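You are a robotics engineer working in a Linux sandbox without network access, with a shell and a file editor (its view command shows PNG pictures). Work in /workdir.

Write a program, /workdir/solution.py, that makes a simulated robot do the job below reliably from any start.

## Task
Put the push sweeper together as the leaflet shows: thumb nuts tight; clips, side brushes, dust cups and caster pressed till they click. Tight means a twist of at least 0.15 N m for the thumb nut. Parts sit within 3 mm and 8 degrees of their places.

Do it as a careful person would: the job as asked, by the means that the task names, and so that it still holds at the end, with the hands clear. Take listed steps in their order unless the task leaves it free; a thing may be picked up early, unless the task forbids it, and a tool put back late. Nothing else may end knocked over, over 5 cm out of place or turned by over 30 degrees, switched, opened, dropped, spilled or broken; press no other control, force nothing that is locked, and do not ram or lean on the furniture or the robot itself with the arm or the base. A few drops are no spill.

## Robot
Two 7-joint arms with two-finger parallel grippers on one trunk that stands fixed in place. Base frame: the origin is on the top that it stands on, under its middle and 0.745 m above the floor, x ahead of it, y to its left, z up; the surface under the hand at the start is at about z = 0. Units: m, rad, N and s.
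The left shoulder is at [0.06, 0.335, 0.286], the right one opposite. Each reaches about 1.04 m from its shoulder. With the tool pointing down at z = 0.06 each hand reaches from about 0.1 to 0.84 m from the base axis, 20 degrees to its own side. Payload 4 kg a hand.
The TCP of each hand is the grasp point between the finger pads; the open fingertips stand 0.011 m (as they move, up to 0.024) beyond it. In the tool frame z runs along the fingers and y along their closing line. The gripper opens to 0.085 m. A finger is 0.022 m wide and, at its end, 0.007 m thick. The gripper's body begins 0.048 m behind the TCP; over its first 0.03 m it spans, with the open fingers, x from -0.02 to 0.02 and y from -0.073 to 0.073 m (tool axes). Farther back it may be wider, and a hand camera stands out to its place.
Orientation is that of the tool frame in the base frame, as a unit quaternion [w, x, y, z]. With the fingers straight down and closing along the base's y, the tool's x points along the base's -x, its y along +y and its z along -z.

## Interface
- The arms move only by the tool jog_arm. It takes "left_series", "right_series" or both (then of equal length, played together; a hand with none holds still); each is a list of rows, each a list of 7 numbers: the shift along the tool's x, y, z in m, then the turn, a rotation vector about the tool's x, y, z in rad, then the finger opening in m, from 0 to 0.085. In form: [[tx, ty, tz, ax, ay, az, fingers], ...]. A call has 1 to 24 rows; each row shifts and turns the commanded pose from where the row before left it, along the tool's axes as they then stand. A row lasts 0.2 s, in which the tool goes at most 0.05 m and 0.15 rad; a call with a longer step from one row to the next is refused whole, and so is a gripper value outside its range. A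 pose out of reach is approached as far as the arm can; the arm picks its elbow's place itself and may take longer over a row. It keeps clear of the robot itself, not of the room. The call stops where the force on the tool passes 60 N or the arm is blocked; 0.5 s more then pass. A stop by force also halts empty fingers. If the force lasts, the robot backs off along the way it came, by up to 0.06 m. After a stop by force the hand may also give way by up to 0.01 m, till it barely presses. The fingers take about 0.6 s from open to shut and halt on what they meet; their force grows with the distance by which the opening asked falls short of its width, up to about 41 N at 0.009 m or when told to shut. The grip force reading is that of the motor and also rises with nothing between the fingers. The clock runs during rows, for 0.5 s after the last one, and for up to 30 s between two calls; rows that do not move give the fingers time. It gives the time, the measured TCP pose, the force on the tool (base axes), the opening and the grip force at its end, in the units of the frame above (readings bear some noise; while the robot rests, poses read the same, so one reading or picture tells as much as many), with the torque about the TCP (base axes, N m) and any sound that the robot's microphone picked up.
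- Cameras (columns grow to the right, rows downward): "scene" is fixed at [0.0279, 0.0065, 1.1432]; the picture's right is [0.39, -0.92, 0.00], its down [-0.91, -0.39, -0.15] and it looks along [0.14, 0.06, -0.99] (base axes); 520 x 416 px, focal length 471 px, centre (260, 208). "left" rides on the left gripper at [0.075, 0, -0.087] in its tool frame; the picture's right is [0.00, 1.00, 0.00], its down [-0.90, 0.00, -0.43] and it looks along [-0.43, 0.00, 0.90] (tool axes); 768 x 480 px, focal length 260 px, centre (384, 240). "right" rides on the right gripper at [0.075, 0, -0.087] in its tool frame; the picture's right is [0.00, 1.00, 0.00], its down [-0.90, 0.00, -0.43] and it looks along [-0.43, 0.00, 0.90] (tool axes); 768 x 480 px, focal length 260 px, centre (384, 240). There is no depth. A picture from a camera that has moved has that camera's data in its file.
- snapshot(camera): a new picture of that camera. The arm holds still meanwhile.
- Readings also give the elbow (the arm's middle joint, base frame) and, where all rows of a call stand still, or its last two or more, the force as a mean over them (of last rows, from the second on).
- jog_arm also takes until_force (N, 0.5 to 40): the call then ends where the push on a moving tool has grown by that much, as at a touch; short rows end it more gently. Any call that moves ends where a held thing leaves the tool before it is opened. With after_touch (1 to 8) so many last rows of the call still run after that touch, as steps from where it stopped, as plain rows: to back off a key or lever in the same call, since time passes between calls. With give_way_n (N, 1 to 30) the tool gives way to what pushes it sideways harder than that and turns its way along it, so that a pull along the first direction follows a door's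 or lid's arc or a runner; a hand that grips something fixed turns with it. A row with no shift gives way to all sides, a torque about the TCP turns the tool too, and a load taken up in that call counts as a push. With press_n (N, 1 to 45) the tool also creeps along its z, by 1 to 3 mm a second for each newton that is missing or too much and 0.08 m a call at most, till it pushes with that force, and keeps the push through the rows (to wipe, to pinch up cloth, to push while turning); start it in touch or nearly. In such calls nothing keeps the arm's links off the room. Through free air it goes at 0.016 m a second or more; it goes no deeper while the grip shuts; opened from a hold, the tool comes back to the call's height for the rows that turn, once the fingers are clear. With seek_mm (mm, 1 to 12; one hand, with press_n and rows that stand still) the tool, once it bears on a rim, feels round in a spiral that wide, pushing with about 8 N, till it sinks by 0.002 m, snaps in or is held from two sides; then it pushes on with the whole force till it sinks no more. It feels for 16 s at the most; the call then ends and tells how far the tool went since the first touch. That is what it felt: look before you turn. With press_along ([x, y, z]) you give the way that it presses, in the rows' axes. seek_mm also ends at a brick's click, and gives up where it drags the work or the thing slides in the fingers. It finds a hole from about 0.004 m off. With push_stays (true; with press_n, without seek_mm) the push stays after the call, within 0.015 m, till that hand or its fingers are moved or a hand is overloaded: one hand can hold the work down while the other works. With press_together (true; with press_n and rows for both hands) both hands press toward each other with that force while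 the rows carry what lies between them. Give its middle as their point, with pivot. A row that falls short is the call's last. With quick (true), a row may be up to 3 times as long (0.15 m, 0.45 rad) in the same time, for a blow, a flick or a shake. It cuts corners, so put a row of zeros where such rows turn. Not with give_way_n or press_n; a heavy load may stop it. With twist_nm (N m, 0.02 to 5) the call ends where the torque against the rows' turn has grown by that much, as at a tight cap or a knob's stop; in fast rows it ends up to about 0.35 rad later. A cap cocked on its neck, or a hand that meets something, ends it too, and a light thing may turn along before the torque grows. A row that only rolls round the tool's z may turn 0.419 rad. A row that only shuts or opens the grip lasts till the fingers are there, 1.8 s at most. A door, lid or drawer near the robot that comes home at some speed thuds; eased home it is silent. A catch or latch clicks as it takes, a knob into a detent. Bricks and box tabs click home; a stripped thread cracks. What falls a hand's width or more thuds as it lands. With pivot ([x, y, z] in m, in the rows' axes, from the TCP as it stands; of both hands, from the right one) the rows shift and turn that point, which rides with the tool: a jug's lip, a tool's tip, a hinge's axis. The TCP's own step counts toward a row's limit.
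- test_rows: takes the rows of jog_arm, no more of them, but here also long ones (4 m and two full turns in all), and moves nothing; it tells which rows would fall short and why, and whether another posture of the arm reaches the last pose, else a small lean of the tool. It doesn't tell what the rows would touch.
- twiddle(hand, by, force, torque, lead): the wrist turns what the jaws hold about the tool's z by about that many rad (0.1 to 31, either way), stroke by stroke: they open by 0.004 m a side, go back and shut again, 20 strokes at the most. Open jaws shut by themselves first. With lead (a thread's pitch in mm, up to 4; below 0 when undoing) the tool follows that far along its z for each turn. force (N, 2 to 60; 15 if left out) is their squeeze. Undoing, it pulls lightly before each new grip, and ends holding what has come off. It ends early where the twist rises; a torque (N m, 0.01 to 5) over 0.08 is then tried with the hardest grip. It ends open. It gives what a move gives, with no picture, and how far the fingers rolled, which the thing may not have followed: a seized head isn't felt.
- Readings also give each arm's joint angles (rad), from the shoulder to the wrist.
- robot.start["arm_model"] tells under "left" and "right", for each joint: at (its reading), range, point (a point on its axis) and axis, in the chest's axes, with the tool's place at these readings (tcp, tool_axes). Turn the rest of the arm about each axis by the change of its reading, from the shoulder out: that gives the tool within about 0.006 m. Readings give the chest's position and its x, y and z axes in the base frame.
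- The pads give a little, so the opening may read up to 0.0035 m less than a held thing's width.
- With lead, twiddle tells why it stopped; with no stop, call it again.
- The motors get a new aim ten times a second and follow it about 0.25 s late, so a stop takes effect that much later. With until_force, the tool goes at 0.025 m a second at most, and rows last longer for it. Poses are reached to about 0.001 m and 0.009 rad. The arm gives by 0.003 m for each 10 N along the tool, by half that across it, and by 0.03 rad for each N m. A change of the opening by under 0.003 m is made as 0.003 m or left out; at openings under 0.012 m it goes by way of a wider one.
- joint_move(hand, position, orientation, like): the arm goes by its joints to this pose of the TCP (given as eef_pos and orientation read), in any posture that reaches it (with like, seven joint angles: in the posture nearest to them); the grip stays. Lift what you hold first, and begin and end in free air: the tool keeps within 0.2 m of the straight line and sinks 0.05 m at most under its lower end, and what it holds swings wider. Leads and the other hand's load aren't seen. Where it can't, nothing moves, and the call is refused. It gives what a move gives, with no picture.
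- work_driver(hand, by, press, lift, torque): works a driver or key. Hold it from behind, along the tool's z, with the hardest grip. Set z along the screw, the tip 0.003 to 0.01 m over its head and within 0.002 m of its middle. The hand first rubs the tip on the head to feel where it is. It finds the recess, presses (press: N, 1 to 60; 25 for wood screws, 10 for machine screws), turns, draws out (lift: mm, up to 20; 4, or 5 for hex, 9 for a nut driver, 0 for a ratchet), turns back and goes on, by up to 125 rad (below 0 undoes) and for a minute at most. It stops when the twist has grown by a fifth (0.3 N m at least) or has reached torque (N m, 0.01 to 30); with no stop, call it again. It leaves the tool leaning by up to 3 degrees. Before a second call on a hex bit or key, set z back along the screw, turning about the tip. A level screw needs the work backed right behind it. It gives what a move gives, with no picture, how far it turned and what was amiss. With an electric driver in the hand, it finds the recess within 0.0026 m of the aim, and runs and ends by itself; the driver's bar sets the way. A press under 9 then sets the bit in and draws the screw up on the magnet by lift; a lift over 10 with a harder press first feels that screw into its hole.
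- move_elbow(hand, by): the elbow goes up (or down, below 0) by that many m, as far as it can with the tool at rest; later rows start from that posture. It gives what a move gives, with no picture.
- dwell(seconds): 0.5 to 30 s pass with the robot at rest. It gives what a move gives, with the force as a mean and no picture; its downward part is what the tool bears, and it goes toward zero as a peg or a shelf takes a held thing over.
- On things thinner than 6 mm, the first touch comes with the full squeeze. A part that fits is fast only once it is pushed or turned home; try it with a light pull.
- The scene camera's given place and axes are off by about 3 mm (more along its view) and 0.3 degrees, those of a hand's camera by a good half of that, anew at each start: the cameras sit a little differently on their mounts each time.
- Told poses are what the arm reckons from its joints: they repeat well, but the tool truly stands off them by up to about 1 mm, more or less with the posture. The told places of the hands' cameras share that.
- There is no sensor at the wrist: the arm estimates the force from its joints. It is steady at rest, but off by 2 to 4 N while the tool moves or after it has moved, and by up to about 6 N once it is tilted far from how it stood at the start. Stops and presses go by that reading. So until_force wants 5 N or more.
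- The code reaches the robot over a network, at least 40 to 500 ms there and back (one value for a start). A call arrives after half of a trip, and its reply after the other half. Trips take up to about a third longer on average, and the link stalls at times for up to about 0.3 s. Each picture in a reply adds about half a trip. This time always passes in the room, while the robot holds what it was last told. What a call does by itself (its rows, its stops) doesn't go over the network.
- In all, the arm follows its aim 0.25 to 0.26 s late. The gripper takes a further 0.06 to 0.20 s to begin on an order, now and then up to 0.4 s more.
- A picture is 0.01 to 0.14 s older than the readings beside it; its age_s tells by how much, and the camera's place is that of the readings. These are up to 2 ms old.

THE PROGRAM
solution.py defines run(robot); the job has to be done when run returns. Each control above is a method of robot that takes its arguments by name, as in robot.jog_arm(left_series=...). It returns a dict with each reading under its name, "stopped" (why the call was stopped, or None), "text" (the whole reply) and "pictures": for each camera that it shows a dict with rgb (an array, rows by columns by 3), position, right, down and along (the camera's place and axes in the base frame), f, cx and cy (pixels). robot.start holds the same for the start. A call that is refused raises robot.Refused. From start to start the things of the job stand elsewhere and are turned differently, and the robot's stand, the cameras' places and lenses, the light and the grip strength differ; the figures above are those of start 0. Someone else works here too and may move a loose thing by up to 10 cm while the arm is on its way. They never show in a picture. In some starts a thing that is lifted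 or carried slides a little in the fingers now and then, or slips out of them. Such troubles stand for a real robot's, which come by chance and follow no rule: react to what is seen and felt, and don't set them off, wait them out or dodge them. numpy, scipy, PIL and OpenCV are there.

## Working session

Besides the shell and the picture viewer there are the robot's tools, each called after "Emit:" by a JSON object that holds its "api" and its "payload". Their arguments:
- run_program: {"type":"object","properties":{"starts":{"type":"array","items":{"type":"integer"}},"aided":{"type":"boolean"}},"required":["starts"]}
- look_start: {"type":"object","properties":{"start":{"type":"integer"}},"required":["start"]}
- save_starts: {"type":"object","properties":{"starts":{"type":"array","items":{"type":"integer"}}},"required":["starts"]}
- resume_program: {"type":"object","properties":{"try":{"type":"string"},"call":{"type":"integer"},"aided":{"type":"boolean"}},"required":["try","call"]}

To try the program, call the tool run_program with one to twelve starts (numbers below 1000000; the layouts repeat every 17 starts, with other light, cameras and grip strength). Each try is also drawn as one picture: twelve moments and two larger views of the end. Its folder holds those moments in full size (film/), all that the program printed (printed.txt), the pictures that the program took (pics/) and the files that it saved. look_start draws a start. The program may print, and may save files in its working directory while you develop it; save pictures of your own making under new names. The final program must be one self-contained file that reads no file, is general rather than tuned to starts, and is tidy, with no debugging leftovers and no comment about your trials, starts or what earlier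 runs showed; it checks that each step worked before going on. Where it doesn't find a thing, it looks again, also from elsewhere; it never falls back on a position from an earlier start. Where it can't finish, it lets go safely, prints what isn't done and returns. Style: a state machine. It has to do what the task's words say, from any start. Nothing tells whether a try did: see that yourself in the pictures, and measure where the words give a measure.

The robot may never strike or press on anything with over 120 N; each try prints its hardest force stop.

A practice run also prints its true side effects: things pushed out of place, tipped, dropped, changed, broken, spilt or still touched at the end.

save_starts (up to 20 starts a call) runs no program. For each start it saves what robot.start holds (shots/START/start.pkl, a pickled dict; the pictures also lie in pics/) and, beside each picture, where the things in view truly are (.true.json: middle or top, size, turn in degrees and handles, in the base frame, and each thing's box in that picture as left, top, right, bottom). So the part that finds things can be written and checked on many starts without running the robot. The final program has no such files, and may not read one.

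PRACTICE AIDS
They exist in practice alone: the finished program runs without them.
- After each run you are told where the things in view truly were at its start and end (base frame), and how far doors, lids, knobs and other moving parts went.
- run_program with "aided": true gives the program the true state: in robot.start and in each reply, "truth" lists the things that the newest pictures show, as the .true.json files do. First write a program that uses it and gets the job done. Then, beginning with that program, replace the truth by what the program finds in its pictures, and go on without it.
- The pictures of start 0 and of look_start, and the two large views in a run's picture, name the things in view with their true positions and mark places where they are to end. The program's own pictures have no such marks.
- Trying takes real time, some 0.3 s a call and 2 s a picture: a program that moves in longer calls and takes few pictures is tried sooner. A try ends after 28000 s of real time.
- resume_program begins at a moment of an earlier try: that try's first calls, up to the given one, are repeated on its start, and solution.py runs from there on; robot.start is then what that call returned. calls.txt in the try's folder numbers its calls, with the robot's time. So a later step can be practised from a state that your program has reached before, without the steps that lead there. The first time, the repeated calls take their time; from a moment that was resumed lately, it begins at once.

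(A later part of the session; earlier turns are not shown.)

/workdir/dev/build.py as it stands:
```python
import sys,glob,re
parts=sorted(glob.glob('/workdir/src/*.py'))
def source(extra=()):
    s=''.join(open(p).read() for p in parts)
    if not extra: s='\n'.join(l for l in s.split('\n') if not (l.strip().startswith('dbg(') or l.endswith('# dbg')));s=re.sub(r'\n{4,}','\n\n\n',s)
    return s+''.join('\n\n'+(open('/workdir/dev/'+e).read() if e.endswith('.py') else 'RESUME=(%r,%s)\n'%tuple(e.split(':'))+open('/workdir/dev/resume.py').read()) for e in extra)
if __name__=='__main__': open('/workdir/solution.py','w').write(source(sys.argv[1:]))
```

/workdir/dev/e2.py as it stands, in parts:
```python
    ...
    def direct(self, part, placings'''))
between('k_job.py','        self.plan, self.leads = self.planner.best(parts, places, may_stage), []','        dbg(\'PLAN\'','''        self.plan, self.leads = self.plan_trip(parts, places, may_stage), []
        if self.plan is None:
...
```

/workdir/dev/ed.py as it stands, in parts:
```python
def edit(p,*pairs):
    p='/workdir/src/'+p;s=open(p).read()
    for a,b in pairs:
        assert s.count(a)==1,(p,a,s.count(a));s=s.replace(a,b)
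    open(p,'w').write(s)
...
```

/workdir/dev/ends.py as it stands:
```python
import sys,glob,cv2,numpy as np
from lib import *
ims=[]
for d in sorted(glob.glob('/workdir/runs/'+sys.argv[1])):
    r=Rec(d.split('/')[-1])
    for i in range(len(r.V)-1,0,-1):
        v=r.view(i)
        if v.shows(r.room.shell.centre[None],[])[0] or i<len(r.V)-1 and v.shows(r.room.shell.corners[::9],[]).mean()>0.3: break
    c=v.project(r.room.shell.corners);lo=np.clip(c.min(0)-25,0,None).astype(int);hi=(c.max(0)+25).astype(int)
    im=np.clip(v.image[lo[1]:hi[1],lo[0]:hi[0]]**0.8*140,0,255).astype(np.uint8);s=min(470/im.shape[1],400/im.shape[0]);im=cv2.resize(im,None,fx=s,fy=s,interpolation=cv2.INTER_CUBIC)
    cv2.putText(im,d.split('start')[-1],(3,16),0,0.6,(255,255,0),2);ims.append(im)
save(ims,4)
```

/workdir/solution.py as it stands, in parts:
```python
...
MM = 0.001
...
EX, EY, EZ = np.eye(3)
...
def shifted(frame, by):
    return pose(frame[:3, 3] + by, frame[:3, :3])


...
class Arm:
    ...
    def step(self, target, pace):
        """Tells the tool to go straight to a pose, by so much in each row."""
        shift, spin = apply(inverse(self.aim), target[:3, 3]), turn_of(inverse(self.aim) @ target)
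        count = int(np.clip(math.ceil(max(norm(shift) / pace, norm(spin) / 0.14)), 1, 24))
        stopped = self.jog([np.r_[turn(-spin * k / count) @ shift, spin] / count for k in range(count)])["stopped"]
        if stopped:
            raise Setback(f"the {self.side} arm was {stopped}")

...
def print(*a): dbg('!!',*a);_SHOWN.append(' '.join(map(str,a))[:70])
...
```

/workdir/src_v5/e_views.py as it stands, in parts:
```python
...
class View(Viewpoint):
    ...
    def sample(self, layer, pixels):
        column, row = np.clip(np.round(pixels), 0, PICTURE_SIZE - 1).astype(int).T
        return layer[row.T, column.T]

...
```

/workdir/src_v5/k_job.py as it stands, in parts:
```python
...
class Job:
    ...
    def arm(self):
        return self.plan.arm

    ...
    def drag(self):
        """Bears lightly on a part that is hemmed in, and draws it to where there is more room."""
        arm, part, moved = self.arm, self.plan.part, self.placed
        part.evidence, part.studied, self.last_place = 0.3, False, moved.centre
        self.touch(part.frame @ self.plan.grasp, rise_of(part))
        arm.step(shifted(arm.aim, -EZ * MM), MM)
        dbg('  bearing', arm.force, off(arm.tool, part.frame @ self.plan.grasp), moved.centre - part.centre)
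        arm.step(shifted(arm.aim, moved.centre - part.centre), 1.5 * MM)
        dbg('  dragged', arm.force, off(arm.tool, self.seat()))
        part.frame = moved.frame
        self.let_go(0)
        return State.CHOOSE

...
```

```bash
cd /workdir/dev; python - <<'E'
from ed import edit
edit('k_job.py',("arm.step(shifted(arm.aim, -EZ * MM), MM)","arm.step(shifted(arm.aim, -EZ * 2 * MM), MM)"))
E
cd ..; python dev/build.py; python - <<'E'
import ast,re,collections
s=open('/workdir/solution.py').read()
print(len(s.split('\n')),'lines; long:',[i+1 for i,l in enumerate(s.split('\n')) if len(l)>120],'dbg' in s)
t=ast.parse(s)
words=collections.Counter(re.findall(r'[A-Za-z_]\w*',s))
defs=set()
for n in ast.walk(t):
    if isinstance(n,(ast.FunctionDef,ast.ClassDef)): defs.add(n.name)
    if isinstance(n,ast.Name) and isinstance(n.ctx,ast.Store): defs.add(n.id)
    if isinstance(n,ast.Attribute) and isinstance(n.ctx,ast.Store): defs.add(n.attr)
    if isinstance(n,ast.alias): defs.add(n.asname or n.name)
print('once:',[d for d in defs if words[d]==1 and words[d.upper()]==0])
# unused locals
for f in ast.walk(t):
    if isinstance(f,ast.FunctionDef):
        st={n.id for n in ast.walk(f) if isinstance(n,ast.Name) and isinstance(n.ctx,ast.Store)}|{a.arg for a in f.args.args}
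        ld={n.id for n in ast.walk(f) if isinstance(n,ast.Name) and isinstance(n.ctx,ast.Load)}
        u=st-ld-{'_','self'}
        if u: print(f.name,u)
E
cat src/f_kinds.py
```

```text
2939 lines; long: [] False
once: ['__getitem__', '__len__', '__post_init__', '__add__']


# ---------------------------------------------------------------- the kinds of part

def both_sides(x, y, z):
    return [pose(np.array([x, side * y, z]) * MM) for side in (1, -1)]


def in_the_middle(x, z):
    return [pose(np.array([x, 0, z]) * MM)]


def spins_about(axis, degrees):
    return np.array([spun(axis * angle * DEG) for angle in degrees])


ROUND = spins_about(EZ, range(0, 360, 15))
END_FOR_END = spins_about(EZ, (0, 180))
EITHER_FACE = np.vstack([END_FOR_END, END_FOR_END @ spun(EY * math.pi)])
ONE_WAY = spins_about(EZ, (0,))
ROLLING = np.vstack([spins_about(EY, range(0, 360, 10)) @ spin for spin in END_FOR_END])
UPRIGHT, OVERTURNED, ON_SIDE, ON_END = -EZ, EZ, EX, EY
GEAR_DOWNS = ([EX + 0.55 * EZ], [OVERTURNED])
TILTS = (0, 10, -10, 20, -20, 30, -30, 45, -45)


@dataclass
class Grasps:
    """Frames of the tool in a part's frame, and the part's width between the pads in each."""
    frames: np.ndarray
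    widths: np.ndarray

    def __add__(self, other):
        return Grasps(np.vstack([self.frames, other.frames]), np.r_[self.widths, other.widths])

    def __getitem__(self, rows):
        return Grasps(self.frames[rows], self.widths[rows])


def from_above(width, level, tilts=TILTS, spots=(0,), yaws=(90,)):
    """Grasps in which the pads reach down to a level (mm) and close along y, turned by a yaw."""
    frames = []
    for yaw, spot, tilt in itertools.product(yaws, spots, np.multiply(tilts, DEG)):
        aside = np.clip(15 * math.sin(tilt), -10, 10)
        touch = pose(np.array([spot, 0, level + abs(math.sin(tilt)) * (11 - abs(aside))]) * MM, turn(EY * tilt) @ DOWN)
        frames.append(spun(EZ * yaw * DEG) @ touch @ pose((aside * MM, 0, -tip_reach(width * MM))))
    return Grasps(np.array(frames), np.full(len(frames), width * MM))


def from_all_round(width, axes, xs, ys, zs):
    """Grasps that close along one of the axes, with the ends of the pads on one of the points of a grid (mm)."""
    points = itertools.product(*map(np.atleast_1d, (xs, ys, zs)))
    frames = [pose(np.multiply(point, MM), aligning(EY, axis)) @ spin
              @ pose((aside * MM, 0, depth * MM - tip_reach(width * MM)))
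              for axis, point, spin in itertools.product(axes, points, spins_about(EY, range(0, 360, 15)))
              for aside, depth in itertools.product((-7, -3.5, 0, 3.5, 7), (3.5, 7))]
    return Grasps(np.array(frames), np.full(len(frames), width * MM))


@dataclass(eq=False)
class Kind:
    """How a part looks, how it is held, and where and how it goes into the shell."""
    name: str
    shape: Shape
    places: list                # its frames in the finished shell
    entry: float                # how far above its place it first meets the shell
    tint: tuple                 # log of red and of blue over green
    shade: tuple                # the range of the log of its brightness over the table's
    period: float               # the turn about its z after which it looks the same
    spins: np.ndarray           # the turns of it that make no difference to its place
    downs: tuple                # the other sides on which it can rest: one trip away from upright, and two
    grasps: Grasps              # to fit it with
    pinches: Grasps             # to take it up with, however it lies
    nips: Grasps                # on its very edges, where it lies so hemmed in that nothing else reaches it
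    rights_itself: int = 0      # from how many degrees it falls back upright
    clicks: bool = False
    threaded: bool = False
    meshes: bool = False        # its teeth may come to stand on those of its neighbour
    perch: float = None         # the height of its frame on the stand that it comes on
    stand: Shape = None
    painted: slice = field(default_factory=lambda: slice(None))     # the solids that have its colour
    doubt: float = None         # the score that other things reach as such a part
    nearly_in: float = None     # the height over its place below which nothing can have caught it
    rests: list = field(init=False)     # its frames when it lies on the table
    trips: list = field(init=False)     # how many it takes to set it upright from each of them

    def __post_init__(self):
        self.doubt = self.doubt or (0.4 if self.is_grey else 0.3)
        self.nearly_in = self.nearly_in or self.entry / 2
        facets = ConvexHull(self.shape.corners).equations
        self.rests, self.trips = [], []
        for trips, downs in enumerate([[UPRIGHT], *self.downs]):
            for down in downs:
                *normal, offset = facets[np.argmax(facets[:, :3] @ unit(down))]
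                self.rests.append(pose((0, 0, -offset), aligning(np.array(normal), -EZ)))
                self.trips.append(trips)

    @property
    def likenesses(self):
        """The turns about its z after which it looks the same."""
        return spins_about(EZ, np.arange(0, 359, self.period / DEG or 1))

    @property
    def headroom(self):
        """How far above its place it may stand, to count as seated or be driven home from there."""
        return self.entry + 2 * MM if self.threaded else 6.5 * MM if self.clicks else 2.7 * MM

    @property
    def is_long(self):
        return self.shape.radius > 0.048

    @property
    def is_grey(self):
        return norm(np.array(self.tint)) < 0.2

    @property
    def is_dark(self):
        return self.shade[1] < 0


@dataclass(eq=False)
class Part(Thing):
    kind: Kind
    fitted: bool = False
    score: float = 0.0          # in the view that gave its frame
    seen_from: float = math.inf
    evidence: float = 0.0       # gathered over all the views of it
    eyes: tuple = ()            # the places from which it has been seen
    studied: bool = False       # its frame comes from several views at once
    askew: bool = False         # it lies on other things, not in one of its rests

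    @property
    def is_sure(self):
        return self.studied or self.evidence >= 0.38

    @property
    def is_at_table_height(self):
        """It has been seen from places so far apart that it can't be something on the floor in line with them."""
        return len(self.eyes) > 1 and self.score > 0.6 and norm(np.ptp(self.eyes, axis=0)) > 0.12

    @property
    def trust(self):
        return (self.score - 0.3) / math.sqrt(max(self.seen_from, 0.3))

    @property
    def lean(self):
        return arc((self.frame @ self.kind.spins)[:, 2, 2].max())

    @property
    def is_upright(self):
        return self.lean < (15 if self.askew else 8) * DEG

    def overlaps(self, other):
        return min(self.distance(other.centre[None])[0], other.distance(self.centre[None])[0]) < 3 * MM or (
            norm(self.centre - other.centre) < 0.015)

    def offset_from(self, frame):
        """The shift of its middle from that in another frame, and the least turn that makes a difference."""
        turns = np.sum((self.frame @ self.kind.spins)[:, :3, :3] * frame[:3, :3], (1, 2))
        return norm(self.centre - apply(frame, self.shape.centre)), arc((turns.max() - 1) / 2)

    def height_over(self, place):
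        """How far it stands above a place, or None if it is aside or aslant."""
        shift, twist = self.centre - apply(place, self.shape.centre), self.offset_from(place)[1]
        axis = 1 if self.kind.spins is ROLLING else 2
        lean = arc(abs(self.frame[:3, axis] @ place[:3, axis]))
        return shift[2] if norm(shift[:2]) < 2.7 * MM and lean < 7 * DEG and twist < 12 * DEG else None

    def move_to(self, frame):
        """Takes that one of the frame's likenesses which is nearest to its own."""
        frames = frame @ self.kind.likenesses
        self.frame = frames[np.sum(frames[:, :3, :3] * self.frame[:3, :3], (1, 2)).argmax()]

    @property
    def stand(self):
        """The stand on which it lies, if any."""
        kind, frame = self.kind, self.frame
        if kind.perch and self.is_upright and not self.askew and abs(frame[2, 3] - kind.perch) < 2.5 * MM:
            return Thing(kind.stand, flat_pose(*frame[:2, 3], math.atan2(-frame[0, 1], frame[1, 1])))
        return None


def gear_kind(name, teeth, radius, x, y, tint, shade, shaft=None):
    tip = from_all_round(10, [EX], 0, 0, shaft - 3) if shaft else from_all_round(14, [EX], 0, 0, 19)
    return Kind(name, gear_shape(teeth, radius, shaft), both_sides(x, y, 11), 16 * MM, tint, shade, math.tau / teeth,
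                ROUND, GEAR_DOWNS[:1 if shaft else 2], from_above(14, 10),
                from_all_round(14, [EX], 0, 0, 16) + from_all_round(2 * radius + 6, [EX], 0, 0, 4),
                tip + from_all_round(8, [EZ], radius + 1.5, 0, 4) + from_all_round(2 * radius + 6, [EX], 0, 0, 1),
                30, meshes=True)


SMALL_GEAR = gear_kind("small gear", 12, 9.8, 6, 90, (0.01, -0.02), (-0.45, 0.45))
MIDDLE_GEAR = gear_kind("middle gear", 14, 11.8, 28.4, 76, (0.19, -0.7), (-1, 0.3))
LARGE_GEAR = gear_kind("large gear", 20, 17.7, 61.1, 86.5, (-0.24, 0.43), (-1.2, 0.2), shaft=38)
COMB = Kind(
    "comb", comb_shape(), in_the_middle(15.75, 4.2), 16 * MM, (-0.35, -0.34), (-1.4, 0), 180 * DEG,
    END_FOR_END, ([ON_END], [ON_SIDE]), from_above(10, 6),
    from_all_round(10, [EX], 0, (-34, 0, 34), 18) + from_all_round(37, [EZ, -EZ], 3, 0, 18.5),
    from_all_round(10, [EX], 0, (-43, -15, 15, 43), (3, 25)) + from_all_round(37, [EZ, -EZ], 0, (20, 40), 18.5))
ROLLER = Kind(
    "roller", roller_shape(), in_the_middle(-19, 31.1), 9 * MM, (0.23, 0.47), (-1, 0.2), 180 * DEG,
    ROLLING, (), from_above(43, -5, TILTS[:7], (-30, 30)), from_above(43, -5, TILTS, (-45, -15, 15, 45)),
    from_above(43, -3, TILTS, range(-60, 61, 10)), perch=0.033, stand=cradle_shape(85, 63, 75))
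WHEEL = Kind(
    "wheel", wheel_shape(), both_sides(-19, 112.25, 31.1), 32 * MM, (0, 0.06), (-2.8, -0.45), 180 * DEG,
    ROLLING, ([EY - 0.4 * EZ],), from_above(14, 9, (0,), yaws=(0,)),
    from_above(14, 9, (0,), yaws=(0,)) + from_all_round(52, [EX], 0, 0, 0),
    from_above(14, 18, TILTS, yaws=(0,)), perch=0.033, stand=cradle_shape(28, 8.5, 15.5))
CLIP = Kind(
    "clip", clip_shape(), both_sides(-19, 85.5, 29), 8.2 * MM, (0.52, -0.48), (-0.9, 0.4), 180 * DEG,
    END_FOR_END, ([ON_SIDE, ON_END], [OVERTURNED]), from_above(26.6, 5),
    from_all_round(26.6, [EX], 0, (0, 10, -10), 10) + from_all_round(34, [EY], 0, 0, 13.5),
    from_all_round(26.6, [EX], 0, (-15, 0, 15), (3, 14)) + from_all_round(34, [EY], (-11.5, 11.5), 0, (2, 14))
    + from_all_round(16, [EZ, -EZ], 11.5, (-14, 0, 14), 8) + from_all_round(3.6, [EX, -EX], 11.5, (-14, 0, 14), 2),
    20, clicks=True, doubt=0.58)
COVER = Kind(
    "cover", cover_shape(), in_the_middle(61.1, 34.5), 17.5 * MM, (0.01, -0.01), (0.15, 0.9), 180 * DEG,
    EITHER_FACE, (), from_above(46, -5) + from_above(46, -1.5, (0, 10, -10)),
    from_above(46, -1.5, TILTS[:7], (-30, 0, 30)) + from_all_round(6, [EZ], 12, (-10, 10), 0),
    from_all_round(6, [EZ], 17, (-50, -10, 10, 50), 0) + from_all_round(46, [EX], 0, (0, 25, 50), 0),
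    70, perch=0.013, stand=Shape([box(-32, 32, -70, 70, 0, 3)]), doubt=0.5)
NUT = Kind(
    "thumb nut", nut_shape(), both_sides(61.1, 27, 37.5), 8.2 * MM, (-0.02, 0.1), (-2.8, -0.3), 0,
    ROUND, ([ON_SIDE], [OVERTURNED]), from_above(25.2, 3, (0,)), from_all_round(25.2, [EX], 0, 0, 11),
    from_all_round(25.2, [EX], 0, 0, (5, 15)) + from_all_round(16, [EZ], 6, 0, 8) + from_all_round(12, [EZ], 12, 0, 10),
    20, threaded=True)
BRUSH = Kind(
    "side brush", brush_shape(), both_sides(61.1, 86.5, 39), 10 * MM, (0.83, -0.02), (-1.3, 0.2), 120 * DEG,
    ROUND, ([OVERTURNED],), from_above(27.8, 3, spots=(-7, 7)), from_all_round(27.8, [EX], 0, 0, (4, 11)),
    from_all_round(27.8, [EX], 0, 0, (1, 14)) + from_all_round(15, [EZ], 11, 0, 7.5),
    90, clicks=True, painted=slice(1))
CASTER = Kind(
    "caster", caster_shape(), in_the_middle(-69, 30), 9 * MM, (0, 0.01), (-0.7, 0.15), 0,
    ROUND, ([ON_SIDE],), from_above(23, 3), from_all_round(23, [EX], 0, 0, 14),
    from_all_round(23, [EX], 0, 0, (2, 8, 17)) + from_all_round(26, [EZ], 0, 0, 13), 10, clicks=True)
CUP = Kind(
    "dust cup", cup_shape(), both_sides(-69.1, 64.45, 4.2), 16 * MM, (-0.05, 0.06), (-0.7, 0.5), 360 * DEG,
    ONE_WAY, ([ON_END, -ON_END], [OVERTURNED, ON_SIDE, -ON_SIDE]),
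    from_above(40, 28.5, TILTS[:7], (-9, 9), (90, -90)),
    from_all_round(40, [EX, -EX], 0, 0, (29, 5)) + from_all_round(34, [EZ, -EZ], 0, 0, 17),
    from_all_round(40, [EX, -EX], 0, (-40, 40), (3, 32)) + from_all_round(34, [EZ, -EZ], (-16, 16), (-40, 0, 40), 17),
    20, clicks=True, nearly_in=3.1 * MM)
KINDS = (SMALL_GEAR, MIDDLE_GEAR, LARGE_GEAR, COMB, ROLLER, WHEEL, CLIP, COVER, NUT, BRUSH, CASTER, CUP)
```

```bash
cd /workdir; python dev/build.py log.py; python -c "
import random
random.seed()
L=[1,2,5,8,13]+random.sample([0,3,4,6,7,9,10,11,12,14,15,16],7)
print([17*random.randrange(100,58000)+l for l in L], L)"
```

```text
[697307, 787935, 793735, 285574, 857017, 457072, 414977, 756973, 59579, 753664, 331107, 229577] [1, 2, 5, 8, 13, 10, 7, 14, 11, 3, 15, 9]
```

Emit:
{"api": "run_program", "payload": {"starts": [697307,787935,793735,285574,857017,457072,414977,756973,59579,753664,331107,229577]}}

```text
start 697307: the program ran to its end; ended at 2135 s after 1320 calls; force stops 0; side effects: none; picture: runs/038_start697307/film.png
truly, at the start (base frame, m): sweeper shell middle [0.304, -0.167, 0.023], turned -88.0 degrees; small gear middle [0.451, 0.109, 0.01], turned 105.0 degrees; middle gear middle [0.304, 0.394, 0.01], turned -98.0 degrees; large gear middle [0.441, 0.336, 0.019], turned -122.0 degrees; sweeper wheel middle [0.456, -0.476, 0.033], turned -88.0 degrees; middle gear middle [0.562, -0.576, 0.01], turned -153.0 degrees; large gear middle [0.383, -0.663, 0.019], turned 64.0 degrees; sweeper wheel middle [0.456, -0.529, 0.033], turned -88.0 degrees; brush roller middle [0.453, -0.37, 0.033], turned -88.0 degrees; lint comb middle [0.436, 0.01, 0.019], turned 178.0 degrees; gear cover middle [0.451, -0.152, 0.013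], turned -91.0 degrees; axle clip middle [0.339, 0.248, 0.008], turned 56.0 degrees; dust cup middle [0.256, 0.094, 0.017], turned 39.0 degrees; thumb nut middle [0.092, -0.054, 0.008], turned 64.0 degrees; side brush middle [0.141, 0.219, 0.009], turned 101.0 degrees; axle clip middle [0.294, -0.344, 0.008], turned -161.0 degrees
truly, at the end (base frame, m): sweeper shell middle [0.305, -0.167, 0.023], turned -90.0 degrees; small gear middle [0.312, -0.077, 0.021], turned 63.0 degrees; middle gear middle [0.332, -0.243, 0.021], turned -64.0 degrees; sweeper wheel middle [0.287, -0.055, 0.031], turned -90.0 degrees; small gear middle [0.31, -0.257, 0.021], turned -57.0 degrees; middle gear middle [0.334, -0.091, 0.021], turned -3.0 degrees; large gear middle [0.365, -0.254, 0.03], turned -83.0 degrees; sweeper wheel middle [0.285, -0.279, 0.031], turned -90.0 degrees; brush roller middle [0.285, -0.167, 0.031], turned 90.0 degrees; lint comb middle [0.32, -0.167, 0.023], turned 90.0 degrees; gear cover middle [0.366, -0.168, 0.034], turned -90.0 degrees; axle clip middle [0.286, -0.082, 0.037], turned -91.0 degrees; dust cup middle [0.236, -0.102, 0.021], turned -91.0 degrees; thumb nut middle [0.366, -0.14, 0.045], turned -161.0 degrees; side brush middle [0.364, -0.089, 0.047], turned 164.0 degrees; axle clip middle [0.285, -0.251, 0.037], turned 89.0 degrees
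3 msgs: GRASP: the large gear is no longer where it was | SET_ASIDE: the dust cup has slipped out | the sweeper is put together cpu 273

start 787935: the program ran to its end; ended at 2413 s after 1189 calls; force stops 0; side effects: none; picture: runs/038_start787935/film.png
truly, at the start (base frame, m): sweeper shell middle [0.304, 0.146, 0.023], turned -90.0 degrees; small gear middle [0.223, 0.365, 0.01], turned 45.0 degrees; middle gear middle [0.091, 0.426, 0.01], turned 21.0 degrees; large gear middle [0.385, 0.355, 0.019], turned -36.0 degrees; sweeper wheel middle [0.451, -0.195, 0.033], turned -90.0 degrees; small gear middle [0.526, -0.184, 0.01], turned -30.0 degrees; middle gear middle [0.28, -0.225, 0.01], turned -85.0 degrees; large gear middle [0.14, -0.016, 0.019], turned -170.0 degrees; sweeper wheel middle [0.449, -0.248, 0.033], turned -90.0 degrees; brush roller middle [0.451, -0.089, 0.033], turned -90.0 degrees; lint comb middle [0.071, 0.509, 0.019], turned -5.0 degrees; gear cover middle [0.45, 0.143, 0.013], turned -89.0 degrees; axle clip middle [0.449, 0.351, 0.008], turned 79.0 degrees; dust cup middle [0.288, 0.543, 0.017], turned 169.0 degrees; thumb nut middle [0.514, 0.413, 0.008], turned 85.0 degrees; side brush middle [0.481, 0.572, 0.009], turned -2.0 degrees
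truly, at the end (base frame, m): sweeper shell middle [0.286, 0.156, 0.023], turned -89.0 degrees; small gear middle [0.293, 0.066, 0.021], turned -96.0 degrees; middle gear middle [0.314, 0.232, 0.021], turned -71.0 degrees; sweeper wheel middle [0.268, 0.044, 0.031], turned -90.0 degrees; small gear middle [0.291, 0.246, 0.021], turned -153.0 degrees; middle gear middle [0.315, 0.08, 0.021], turned -96.0 degrees; large gear middle [0.348, 0.07, 0.03], turned 152.0 degrees; sweeper wheel middle [0.266, 0.269, 0.031], turned -90.0 degrees; brush roller middle [0.268, 0.156, 0.031], turned -89.0 degrees; lint comb middle [0.302, 0.156, 0.023], turned -89.0 degrees; gear cover middle [0.348, 0.157, 0.034], turned 91.0 degrees; axle clip middle [0.268, 0.071, 0.037], turned -89.0 degrees; dust cup middle [0.218, 0.091, 0.021], turned -89.0 degrees; thumb nut middle [0.347, 0.183, 0.045], turned 105.0 degrees; side brush middle [0.349, 0.252, 0.047], turned -14.0 degrees; axle clip middle [0.266, 0.24, 0.037], turned 90.0 degrees
1 msgs: the sweeper is put together cpu 222

start 793735: the program ran to its end; ended at 2418 s after 1334 calls; force stops 0; side effects: none; picture: runs/038_start793735/film.png
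truly, at the start (base frame, m): sweeper shell middle [0.294, 0.05, 0.023], turned -90.0 degrees; small gear middle [0.072, 0.445, 0.01], turned 163.0 degrees; large gear middle [0.321, 0.386, 0.019], turned 4.0 degrees; sweeper wheel middle [0.44, -0.284, 0.033], turned -95.0 degrees; small gear middle [0.36, -0.2, 0.01], turned 45.0 degrees; middle gear middle [0.308, -0.298, 0.01], turned 107.0 degrees; large gear middle [0.587, -0.277, 0.019], turned -93.0 degrees; sweeper wheel middle [0.435, -0.336, 0.033], turned -95.0 degrees; brush roller middle [0.449, -0.178, 0.033], turned -95.0 degrees; lint comb middle [0.371, 0.514, 0.019], turned -56.0 degrees; gear cover middle [0.448, 0.078, 0.013], turned -91.0 degrees; axle clip middle [0.206, 0.433, 0.008], turned 110.0 degrees; dust cup middle [0.114, 0.192, 0.017], turned 112.0 degrees; thumb nut middle [0.223, 0.567, 0.008], turned 28.0 degrees; side brush middle [0.251, 0.278, 0.009], turned 101.0 degrees; axle clip middle [0.203, -0.25, 0.008], turned 88.0 degrees
truly, at the end (base frame, m): sweeper shell middle [0.293, 0.06, 0.023], turned -92.0 degrees; small gear middle [0.303, 0.15, 0.021], turned -125.0 degrees; middle gear middle [0.325, 0.135, 0.021], turned 112.0 degrees; large gear middle [0.358, 0.144, 0.03], turned -151.0 degrees; sweeper wheel middle [0.279, 0.173, 0.031], turned -93.0 degrees; small gear middle [0.295, -0.03, 0.021], turned 25.0 degrees; middle gear middle [0.318, -0.017, 0.021], turned 179.0 degrees; large gear middle [0.351, -0.029, 0.03], turned 11.0 degrees; sweeper wheel middle [0.269, -0.05, 0.031], turned -93.0 degrees; brush roller middle [0.274, 0.061, 0.031], turned -92.0 degrees; lint comb middle [0.309, 0.059, 0.023], turned -92.0 degrees; gear cover middle [0.354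, 0.058, 0.034], turned -92.0 degrees; axle clip middle [0.271, -0.024, 0.037], turned 87.0 degrees; dust cup middle [0.227, 0.127, 0.021], turned -93.0 degrees; thumb nut middle [0.356, 0.084, 0.045], turned 37.0 degrees; side brush middle [0.344, -0.035, 0.047], turned 132.0 degrees
4 msgs: ALIGN: the middle gear has slipped out | ALIGN: the thumb nut has slipped out | ALIGN: the side brush has slipped out | the sweeper is put together cpu 240

start 285574: the program ran to its end; ended at 2632 s after 1293 calls; force stops 0; side effects: none; picture: runs/038_start285574/film.png
truly, at the start (base frame, m): sweeper shell middle [0.244, 0.1, 0.023], turned -90.0 degrees; middle gear middle [0.135, 0.499, 0.01], turned 168.0 degrees; large gear middle [0.063, 0.421, 0.019], turned 144.0 degrees; sweeper wheel middle [0.401, -0.245, 0.033], turned -90.0 degrees; small gear middle [0.599, -0.168, 0.01], turned -110.0 degrees; large gear middle [0.282, -0.094, 0.019], turned -107.0 degrees; sweeper wheel middle [0.399, -0.298, 0.033], turned -90.0 degrees; brush roller middle [0.401, -0.139, 0.033], turned -90.0 degrees; lint comb middle [0.249, 0.289, 0.019], turned 27.0 degrees; gear cover middle [0.387, 0.099, 0.013], turned -89.0 degrees; axle clip middle [0.06, 0.181, 0.008], turned 126.0 degrees; dust cup middle [0.345, 0.441, 0.017], turned 79.0 degrees; thumb nut middle [0.162, 0.347, 0.008], turned -7.0 degrees; side brush middle [0.385, 0.601, 0.009], turned 15.0 degrees; axle clip middle [0.084, -0.151, 0.008], turned 19.0 degrees; dust cup middle [0.281, -0.279, 0.017], turned -92.0 degrees
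truly, at the end (base frame, m): sweeper shell middle [0.243, 0.101, 0.023], turned -92.0 degrees; small gear middle [0.252, 0.191, 0.021], turned -178.0 degrees; middle gear middle [0.274, 0.176, 0.021], turned 99.0 degrees; sweeper wheel middle [0.228, 0.214, 0.031], turned -91.0 degrees; small gear middle [0.246, 0.011, 0.021], turned -150.0 degrees; middle gear middle [0.269, 0.024, 0.021], turned -63.0 degrees; sweeper wheel middle [0.221, -0.011, 0.031], turned -92.0 degrees; brush roller middle [0.224, 0.102, 0.031], turned 88.0 degrees; lint comb middle [0.259, 0.101, 0.023], turned 88.0 degrees; gear cover middle [0.305, 0.099, 0.034], turned -92.0 degrees; axle clip middle [0.227, 0.186, 0.037], turned -92.0 degrees; dust cup middle [0.172, 0.039, 0.021], turned -91.0 degrees; thumb nut middle [0.305, 0.126, 0.045], turned -41.0 degrees; side brush middle [0.309, 0.177, 0.047], turned -166.0 degrees; axle clip middle [0.222, 0.017, 0.037], turned 88.0 degrees; dust cup middle [0.176, 0.168, 0.021], turned -92.0 degrees
2 msgs: GRASP: the side brush is no longer where it was | the sweeper is put together cpu 224

start 857017: the program ran to its end; ended at 2299 s after 1207 calls; force stops 0; side effects: none; picture: runs/038_start857017/film.png
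truly, at the start (base frame, m): sweeper shell middle [0.258, 0.137, 0.023], turned -90.0 degrees; small gear middle [0.339, 0.415, 0.01], turned -17.0 degrees; middle gear middle [0.086, 0.478, 0.01], turned 78.0 degrees; large gear middle [0.251, 0.545, 0.019], turned 81.0 degrees; sweeper wheel middle [0.441, -0.228, 0.033], turned -84.0 degrees; small gear middle [0.569, -0.241, 0.01], turned -129.0 degrees; middle gear middle [0.301, -0.128, 0.01], turned 137.0 degrees; large gear middle [0.066, -0.21, 0.019], turned -38.0 degrees; sweeper wheel middle [0.445, -0.281, 0.033], turned -84.0 degrees; brush roller middle [0.431, -0.123, 0.033], turned -84.0 degrees; lint comb middle [0.324, 0.572, 0.019], turned -86.0 degrees; gear cover middle [0.42, 0.141, 0.013], turned -103.0 degrees; axle clip middle [0.407, 0.58, 0.008], turned -64.0 degrees; dust cup middle [0.217, 0.422, 0.017], turned 170.0 degrees; thumb nut middle [0.277, 0.643, 0.008], turned 133.0 degrees; side brush middle [0.469, 0.437, 0.009], turned 161.0 degrees
truly, at the end (base frame, m): sweeper shell middle [0.255, 0.131, 0.023], turned -95.0 degrees; small gear middle [0.253, 0.041, 0.021], turned -33.0 degrees; middle gear middle [0.29, 0.204, 0.021], turned -6.0 degrees; sweeper wheel middle [0.246, 0.244, 0.031], turned -94.0 degrees; small gear middle [0.269, 0.22, 0.021], turned 126.0 degrees; middle gear middle [0.277, 0.052, 0.021], turned 18.0 degrees; large gear middle [0.309, 0.039, 0.03], turned -131.0 degrees; sweeper wheel middle [0.226, 0.021, 0.031], turned 86.0 degrees; brush roller middle [0.235, 0.132, 0.031], turned -95.0 degrees; lint comb middle [0.27, 0.129, 0.023], turned 85.0 degrees; gear cover middle [0.316, 0.126, 0.034], turned -95.0 degrees; axle clip middle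 [0.243, 0.217, 0.037], turned -94.0 degrees; dust cup middle [0.192, 0.201, 0.021], turned -95.0 degrees; thumb nut middle [0.318, 0.152, 0.045], turned 99.0 degrees; side brush middle [0.307, 0.048, 0.047], turned 10.0 degrees; axle clip middle [0.229, 0.048, 0.037], turned 86.0 degrees
2 msgs: APPROACH: the shell doesn't show where it should be | the sweeper is put together cpu 209

start 457072: the program ran to its end; ended at 1994 s after 1167 calls; force stops 0; side effects: none; picture: runs/038_start457072/film.png
truly, at the start (base frame, m): sweeper shell middle [0.294, -0.15, 0.023], turned -90.0 degrees; small gear middle [0.188, 0.217, 0.01], turned 171.0 degrees; middle gear middle [0.328, 0.37, 0.01], turned -154.0 degrees; large gear middle [0.221, 0.115, 0.019], turned 27.0 degrees; sweeper wheel middle [0.431, -0.469, 0.033], turned -92.0 degrees; small gear middle [0.532, -0.639, 0.01], turned 152.0 degrees; middle gear middle [0.331, -0.605, 0.01], turned 64.0 degrees; sweeper wheel middle [0.428, -0.521, 0.033], turned -92.0 degrees; brush roller middle [0.436, -0.363, 0.033], turned -92.0 degrees; lint comb middle [0.297, 0.045, 0.019], turned 16.0 degrees; gear cover middle [0.443, -0.068, 0.013], turned -89.0 degrees; axle clip middle [0.394, 0.258, 0.008], turned 137.0 degrees; dust cup middle [0.117, -0.068, 0.017], turned -39.0 degrees; thumb nut middle [0.077, 0.059, 0.008], turned 111.0 degrees; side brush middle [0.557, 0.081, 0.009], turned 56.0 degrees; axle clip middle [0.344, -0.418, 0.008], turned 4.0 degrees
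truly, at the end (base frame, m): sweeper shell middle [0.292, -0.152, 0.023], turned -93.0 degrees; small gear middle [0.302, -0.063, 0.021], turned 161.0 degrees; middle gear middle [0.317, -0.229, 0.021], turned -92.0 degrees; large gear middle [0.349, -0.241, 0.03], turned -162.0 degrees; sweeper wheel middle [0.278, -0.04, 0.031], turned 88.0 degrees; small gear middle [0.294, -0.242, 0.021], turned 41.0 degrees; middle gear middle [0.324, -0.078, 0.021], turned 123.0 degrees; sweeper wheel middle [0.268, -0.263, 0.031], turned -92.0 degrees; brush roller middle [0.273, -0.151, 0.031], turned -92.0 degrees; lint comb middle [0.307, -0.153, 0.023], turned -92.0 degrees; gear cover middle [0.353, -0.155, 0.034], turned 87.0 degrees; axle clip middle [0.269, -0.236, 0.037], turned -93.0 degrees; dust cup middle [0.226, -0.085, 0.021], turned -92.0 degrees; thumb nut middle [0.354, -0.128, 0.045], turned -131.0 degrees; side brush middle [0.348, -0.07, 0.047], turned 102.0 degrees; axle clip middle [0.277, -0.067, 0.037], turned 88.0 degrees
2 msgs: GRASP: the fingers don't find the middle gear as it was seen | the sweeper is put together cpu 196

start 414977: the program ran to its end; ended at 2377 s after 1355 calls; force stops 0; side effects: none; picture: runs/038_start414977/film.png
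truly, at the start (base frame, m): sweeper shell middle [0.25, 0.113, 0.023], turned -91.0 degrees; small gear middle [0.063, 0.151, 0.01], turned 68.0 degrees; middle gear middle [0.371, 0.456, 0.01], turned -64.0 degrees; large gear middle [0.119, 0.492, 0.019], turned 19.0 degrees; sweeper wheel middle [0.395, -0.231, 0.033], turned -88.0 degrees; small gear middle [0.166, -0.095, 0.01], turned 4.0 degrees; middle gear middle [0.094, -0.003, 0.01], turned 85.0 degrees; large gear middle [0.026, -0.148, 0.019], turned -26.0 degrees; sweeper wheel middle [0.395, -0.283, 0.033], turned -88.0 degrees; brush roller middle [0.392, -0.124, 0.033], turned -88.0 degrees; lint comb middle [0.345, 0.612, 0.019], turned 40.0 degrees; gear cover middle [0.4, 0.1, 0.013], turned -90.0 degrees; axle clip middle [0.006, 0.251, 0.008], turned -75.0 degrees; dust cup middle [0.148, 0.616, 0.017], turned 22.0 degrees; thumb nut middle [0.335, 0.392, 0.008], turned -107.0 degrees; side brush middle [0.333, 0.307, 0.009], turned 1.0 degrees
truly, at the end (base frame, m): sweeper shell middle [0.257, 0.114, 0.023], turned -94.0 degrees; small gear middle [0.27, 0.203, 0.021], turned -136.0 degrees; middle gear middle [0.28, 0.035, 0.021], turned -40.0 degrees; large gear middle [0.312, 0.023, 0.03], turned -104.0 degrees; sweeper wheel middle [0.246, 0.227, 0.031], turned -94.0 degrees; small gear middle [0.256, 0.023, 0.021], turned 86.0 degrees; middle gear middle [0.291, 0.187, 0.021], turned -96.0 degrees; sweeper wheel middle [0.23, 0.004, 0.031], turned 85.0 degrees; brush roller middle [0.238, 0.116, 0.031], turned 86.0 degrees; lint comb middle [0.272, 0.113, 0.023], turned 86.0 degrees; gear cover middle [0.317, 0.11, 0.034], turned 86.0 degrees; axle clip middle [0.244, 0.199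, 0.037], turned 86.0 degrees; dust cup middle [0.184, 0.054, 0.021], turned -94.0 degrees; thumb nut middle [0.32, 0.136, 0.045], turned 99.0 degrees; side brush middle [0.327, 0.204, 0.047], turned -20.0 degrees; axle clip middle [0.232, 0.031, 0.037], turned -94.0 degrees
5 msgs: ALIGN: the middle gear has slipped out | ALIGN: the cover has slipped out | ALIGN: the dust cup has slipped out | the sweeper is put together cpu 283

start 756973: the program ran to its end; ended at 2263 s after 1319 calls; force stops 0; side effects: none; picture: runs/038_start756973/film.png
truly, at the start (base frame, m): sweeper shell middle [0.303, -0.136, 0.023], turned -90.0 degrees; small gear middle [0.051, 0.097, 0.01], turned 159.0 degrees; middle gear middle [0.328, 0.232, 0.01], turned -47.0 degrees; large gear middle [0.105, -0.125, 0.019], turned 57.0 degrees; sweeper wheel middle [0.451, -0.464, 0.033], turned -94.0 degrees; small gear middle [0.548, -0.48, 0.01], turned 34.0 degrees; middle gear middle [0.161, -0.355, 0.01], turned 36.0 degrees; large gear middle [0.045, -0.216, 0.019], turned -27.0 degrees; sweeper wheel middle [0.446, -0.517, 0.033], turned -94.0 degrees; brush roller middle [0.458, -0.358, 0.033], turned -94.0 degrees; lint comb middle [0.173, 0.348, 0.019], turned -70.0 degrees; gear cover middle [0.463, -0.148, 0.013], turned -89.0 degrees; axle clip middle [0.402, 0.2, 0.008], turned -24.0 degrees; dust cup middle [0.106, 0.205, 0.017], turned 176.0 degrees; thumb nut middle [0.101, 0.133, 0.008], turned 104.0 degrees; side brush middle [0.41, 0.068, 0.009], turned 3.0 degrees
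truly, at the end (base frame, m): sweeper shell middle [0.291, -0.131, 0.023], turned -92.0 degrees; small gear middle [0.293, -0.221, 0.021], turned -88.0 degrees; middle gear middle [0.323, -0.056, 0.021], turned 132.0 degrees; large gear middle [0.356, -0.047, 0.03], turned 157.0 degrees; sweeper wheel middle [0.277, -0.018, 0.031], turned 88.0 degrees; small gear middle [0.301, -0.041, 0.021], turned 180.0 degrees; middle gear middle [0.316, -0.208, 0.021], turned 113.0 degrees; large gear middle [0.349, -0.22, 0.03], turned 21.0 degrees; sweeper wheel middle [0.267, -0.242, 0.031], turned -92.0 degrees; brush roller middle [0.272, -0.131, 0.031], turned 88.0 degrees; lint comb middle [0.307, -0.131, 0.023], turned 88.0 degrees; gear cover middle [0.352, -0.133, 0.034], turned 88.0 degrees; axle clip middle [0.276, -0.045, 0.037], turned 87.0 degrees; dust cup middle [0.22, -0.192, 0.021], turned -92.0 degrees; thumb nut middle [0.354, -0.106, 0.045], turned 125.0 degrees; side brush middle [0.349, -0.053, 0.047], turned 133.0 degrees
2 msgs: GRASP: the middle gear is no longer where it was | the sweeper is put together cpu 261

start 59579: the program ran to its end; ended at 2428 s after 1322 calls; force stops 0; side effects: none; picture: runs/038_start59579/film.png
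truly, at the start (base frame, m): sweeper shell middle [0.244, -0.1, 0.023], turned -90.0 degrees; small gear middle [0.163, 0.415, 0.01], turned 162.0 degrees; middle gear middle [0.039, -0.149, 0.01], turned 98.0 degrees; large gear middle [0.186, 0.156, 0.019], turned 16.0 degrees; sweeper wheel middle [0.401, -0.444, 0.033], turned -89.0 degrees; small gear middle [0.133, -0.514, 0.01], turned -99.0 degrees; middle gear middle [0.108, -0.239, 0.01], turned 89.0 degrees; large gear middle [0.191, -0.406, 0.019], turned -65.0 degrees; sweeper wheel middle [0.401, -0.497, 0.033], turned -89.0 degrees; brush roller middle [0.399, -0.338, 0.033], turned -89.0 degrees; lint comb middle [0.163, 0.299, 0.019], turned -123.0 degrees; gear cover middle [0.387, -0.105, 0.013], turned -89.0 degrees; axle clip middle [0.006, 0.081, 0.008], turned 131.0 degrees; dust cup middle [0.302, 0.122, 0.017], turned 85.0 degrees; thumb nut middle [0.371, 0.088, 0.008], turned -19.0 degrees; side brush middle [0.484, 0.163, 0.009], turned 154.0 degrees
truly, at the end (base frame, m): sweeper shell middle [0.242, -0.11, 0.023], turned -93.0 degrees; small gear middle [0.243, -0.2, 0.021], turned -89.0 degrees; middle gear middle [0.274, -0.036, 0.021], turned -122.0 degrees; large gear middle [0.299, -0.199, 0.03], turned 73.0 degrees; sweeper wheel middle [0.228, 0.003, 0.031], turned 87.0 degrees; small gear middle [0.252, -0.021, 0.021], turned 116.0 degrees; middle gear middle [0.266, -0.187, 0.021], turned 62.0 degrees; sweeper wheel middle [0.217, -0.221, 0.031], turned -93.0 degrees; brush roller middle [0.223, -0.108, 0.031], turned 87.0 degrees; lint comb middle [0.257, -0.11, 0.023], turned 87.0 degrees; gear cover middle [0.303, -0.113, 0.034], turned 88.0 degrees; axle clip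 middle [0.219, -0.194, 0.037], turned 87.0 degrees; dust cup middle [0.176, -0.042, 0.021], turned -93.0 degrees; thumb nut middle [0.302, -0.14, 0.045], turned 32.0 degrees; side brush middle [0.308, -0.2, 0.047], turned -92.0 degrees; axle clip middle [0.227, -0.025, 0.037], turned 87.0 degrees
3 msgs: GRASP: the small gear is no longer where it was | ALIGN: the small gear has slipped out | the sweeper is put together cpu 271

start 753664: the program ran to its end; ended at 2272 s after 1300 calls; force stops 0; side effects: none; picture: runs/038_start753664/film.png
truly, at the start (base frame, m): sweeper shell middle [0.296, -0.054, 0.023], turned -92.0 degrees; small gear middle [0.343, 0.298, 0.01], turned -5.0 degrees; middle gear middle [0.315, 0.178, 0.01], turned 144.0 degrees; sweeper wheel middle [0.451, -0.395, 0.033], turned -90.0 degrees; small gear middle [0.146, -0.393, 0.01], turned -39.0 degrees; middle gear middle [0.121, -0.214, 0.01], turned -117.0 degrees; large gear middle [0.098, -0.141, 0.019], turned -124.0 degrees; sweeper wheel middle [0.449, -0.448, 0.033], turned -90.0 degrees; brush roller middle [0.451, -0.289, 0.033], turned -90.0 degrees; lint comb middle [0.477, 0.343, 0.019], turned 35.0 degrees; gear cover middle [0.45, -0.05, 0.013], turned -90.0 degrees; axle clip middle [0.176, 0.349, 0.008], turned -164.0 degrees; dust cup middle [0.19, 0.265, 0.017], turned 83.0 degrees; thumb nut middle [0.139, 0.052, 0.008], turned 110.0 degrees; side brush middle [0.421, 0.156, 0.009], turned -91.0 degrees; axle clip middle [0.573, -0.45, 0.008], turned 85.0 degrees
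truly, at the end (base frame, m): sweeper shell middle [0.29, -0.048, 0.023], turned -93.0 degrees; small gear middle [0.3, 0.041, 0.021], turned 174.0 degrees; middle gear middle [0.322, 0.026, 0.021], turned 137.0 degrees; large gear middle [0.355, 0.035, 0.03], turned 121.0 degrees; sweeper wheel middle [0.265, -0.158, 0.031], turned -93.0 degrees; small gear middle [0.291, -0.138, 0.021], turned -167.0 degrees; middle gear middle [0.314, -0.125, 0.021], turned -146.0 degrees; large gear middle [0.347, -0.137, 0.03], turned -69.0 degrees; sweeper wheel middle [0.277, 0.064, 0.031], turned -93.0 degrees; brush roller middle [0.271, -0.047, 0.031], turned 87.0 degrees; lint comb middle [0.305, -0.049, 0.023], turned 87.0 degrees; gear cover middle [0.351, -0.052, 0.034], turned 87.0 degrees; axle clip middle [0.275, 0.037, 0.037], turned 87.0 degrees; dust cup middle [0.224, 0.02, 0.021], turned -93.0 degrees; thumb nut middle [0.35, -0.078, 0.045], turned -34.0 degrees; side brush middle [0.353, 0.027, 0.047], turned 163.0 degrees
1 msgs: the sweeper is put together cpu 279

start 331107: the program ran to its end; ended at 2035 s after 1143 calls; force stops 0; side effects: none; picture: runs/038_start331107/film.png
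truly, at the start (base frame, m): sweeper shell middle [0.29, -0.252, 0.023], turned -87.0 degrees; small gear middle [0.126, 0.083, 0.01], turned -156.0 degrees; middle gear middle [0.152, -0.263, 0.01], turned -95.0 degrees; large gear middle [0.233, 0.105, 0.019], turned 49.0 degrees; sweeper wheel middle [0.451, -0.61, 0.033], turned -85.0 degrees; small gear middle [0.259, -0.548, 0.01], turned -85.0 degrees; middle gear middle [0.018, -0.419, 0.01], turned 64.0 degrees; large gear middle [0.339, -0.469, 0.019], turned -166.0 degrees; sweeper wheel middle [0.455, -0.662, 0.033], turned -85.0 degrees; brush roller middle [0.441, -0.504, 0.033], turned -85.0 degrees; lint comb middle [0.299, 0.06, 0.019], turned -86.0 degrees; gear cover middle [0.448, -0.252, 0.013], turned -93.0 degrees; axle clip middle [0.563, 0.057, 0.008], turned -72.0 degrees; dust cup middle [0.109, -0.081, 0.017], turned 109.0 degrees; thumb nut middle [0.217, 0.011, 0.008], turned -41.0 degrees; side brush middle [0.368, 0.035, 0.009], turned -3.0 degrees
truly, at the end (base frame, m): sweeper shell middle [0.289, -0.261, 0.023], turned -89.0 degrees; small gear middle [0.296, -0.351, 0.021], turned -147.0 degrees; middle gear middle [0.318, -0.336, 0.021], turned -86.0 degrees; large gear middle [0.351, -0.346, 0.03], turned 23.0 degrees; sweeper wheel middle [0.267, -0.15, 0.031], turned -89.0 degrees; small gear middle [0.292, -0.171, 0.021], turned 146.0 degrees; middle gear middle [0.315, -0.184, 0.021], turned 144.0 degrees; sweeper wheel middle [0.271, -0.374, 0.031], turned 91.0 degrees; brush roller middle [0.27, -0.26, 0.031], turned -89.0 degrees; lint comb middle [0.305, -0.261, 0.023], turned 91.0 degrees; gear cover middle [0.349, -0.26, 0.034], turned 91.0 degrees; axle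 clip middle [0.271, -0.346, 0.037], turned -89.0 degrees; dust cup middle [0.221, -0.327, 0.021], turned -88.0 degrees; thumb nut middle [0.349, -0.233, 0.045], turned 4.0 degrees; side brush middle [0.351, -0.355, 0.047], turned -179.0 degrees; axle clip middle [0.268, -0.177, 0.037], turned 92.0 degrees
2 msgs: GRASP: the clip is no longer where it was | the sweeper is put together cpu 218

start 229577: the program ran to its end; ended at 1924 s after 1194 calls; force stops 0; side effects: none; picture: runs/038_start229577/film.png
truly, at the start (base frame, m): sweeper shell middle [0.297, -0.055, 0.023], turned -89.0 degrees; small gear middle [0.036, 0.168, 0.01], turned 11.0 degrees; middle gear middle [0.252, 0.209, 0.01], turned 149.0 degrees; large gear middle [0.17, 0.285, 0.019], turned 43.0 degrees; sweeper wheel middle [0.438, -0.375, 0.033], turned -90.0 degrees; small gear middle [0.361, -0.238, 0.01], turned -108.0 degrees; middle gear middle [0.555, -0.334, 0.01], turned -22.0 degrees; large gear middle [0.153, -0.069, 0.019], turned -108.0 degrees; sweeper wheel middle [0.436, -0.428, 0.033], turned -90.0 degrees; brush roller middle [0.439, -0.269, 0.033], turned -90.0 degrees; lint comb middle [0.359, 0.247, 0.019], turned -160.0 degrees; gear cover middle [0.45, -0.05, 0.013], turned -90.0 degrees; axle clip middle [0.228, 0.407, 0.008], turned 112.0 degrees; dust cup middle [0.416, 0.163, 0.017], turned -76.0 degrees; thumb nut middle [0.477, 0.317, 0.008], turned 43.0 degrees; side brush middle [0.336, 0.379, 0.009], turned 63.0 degrees
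truly, at the end (base frame, m): sweeper shell middle [0.283, -0.051, 0.023], turned -90.0 degrees; small gear middle [0.289, 0.039, 0.021], turned 61.0 degrees; middle gear middle [0.311, 0.025, 0.021], turned -43.0 degrees; large gear middle [0.343, 0.035, 0.03], turned 140.0 degrees; sweeper wheel middle [0.264, -0.163, 0.031], turned 90.0 degrees; small gear middle [0.289, -0.141, 0.021], turned -118.0 degrees; middle gear middle [0.312, -0.127, 0.021], turned -85.0 degrees; sweeper wheel middle [0.263, 0.06, 0.031], turned -90.0 degrees; brush roller middle [0.264, -0.052, 0.031], turned 90.0 degrees; lint comb middle [0.299, -0.052, 0.023], turned -90.0 degrees; gear cover middle [0.344, -0.051, 0.034], turned -89.0 degrees; axle clip middle [0.265, -0.136, 0.037], turned -90.0 degrees; dust cup middle [0.214, -0.116, 0.021], turned -90.0 degrees; thumb nut middle [0.344, -0.024, 0.045], turned 168.0 degrees; side brush middle [0.352, 0.033, 0.047], turned -106.0 degrees; axle clip middle [0.264, 0.033, 0.037], turned 91.0 degrees
2 msgs: GRASP: the middle gear is no longer where it was | the sweeper is put together cpu 228
```

```bash
cd /workdir/dev; python ends.py '038_*'; cd ..; for d in runs/038_*; do echo $d $(grep '!!' $d/log.txt | cut -c1-70| tr '\n' ' '); done
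```

```text
runs/038_start229577 [137] !! GRASP: the middle gear is no longer where it was [1194] !! the sweeper is put together
runs/038_start285574 [1055] !! GRASP: the side brush is no longer where it was [1293] !! the sweeper is put together
runs/038_start331107 [419] !! GRASP: the clip is no longer where it was [1143] !! the sweeper is put together
runs/038_start414977 [132] !! ALIGN: the middle gear has slipped out [215] !! ALIGN: the middle gear has slipped out [574] !! ALIGN: the cover has slipped out [1252] !! ALIGN: the dust cup has slipped out [1354] !! the sweeper is put together
runs/038_start457072 [120] !! GRASP: the fingers don't find the middle gear as it was seen [1167] !! the sweeper is put together
runs/038_start59579 [59] !! GRASP: the small gear is no longer where it was [140] !! ALIGN: the small gear has slipped out [1320] !! the sweeper is put together
runs/038_start697307 [206] !! GRASP: the large gear is no longer where it was [1275] !! SET_ASIDE: the dust cup has slipped out [1320] !! the sweeper is put together
runs/038_start753664 [1300] !! the sweeper is put together
runs/038_start756973 [169] !! GRASP: the middle gear is no longer where it was [1319] !! the sweeper is put together
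runs/038_start787935 [1189] !! the sweeper is put together
runs/038_start793735 [156] !! ALIGN: the middle gear has slipped out [521] !! ALIGN: the thumb nut has slipped out [1115] !! ALIGN: the side brush has slipped out [1334] !! the sweeper is put together
runs/038_start857017 [1136] !! APPROACH: the shell doesn't show where it should be [1207] !! the sweeper is put together
```

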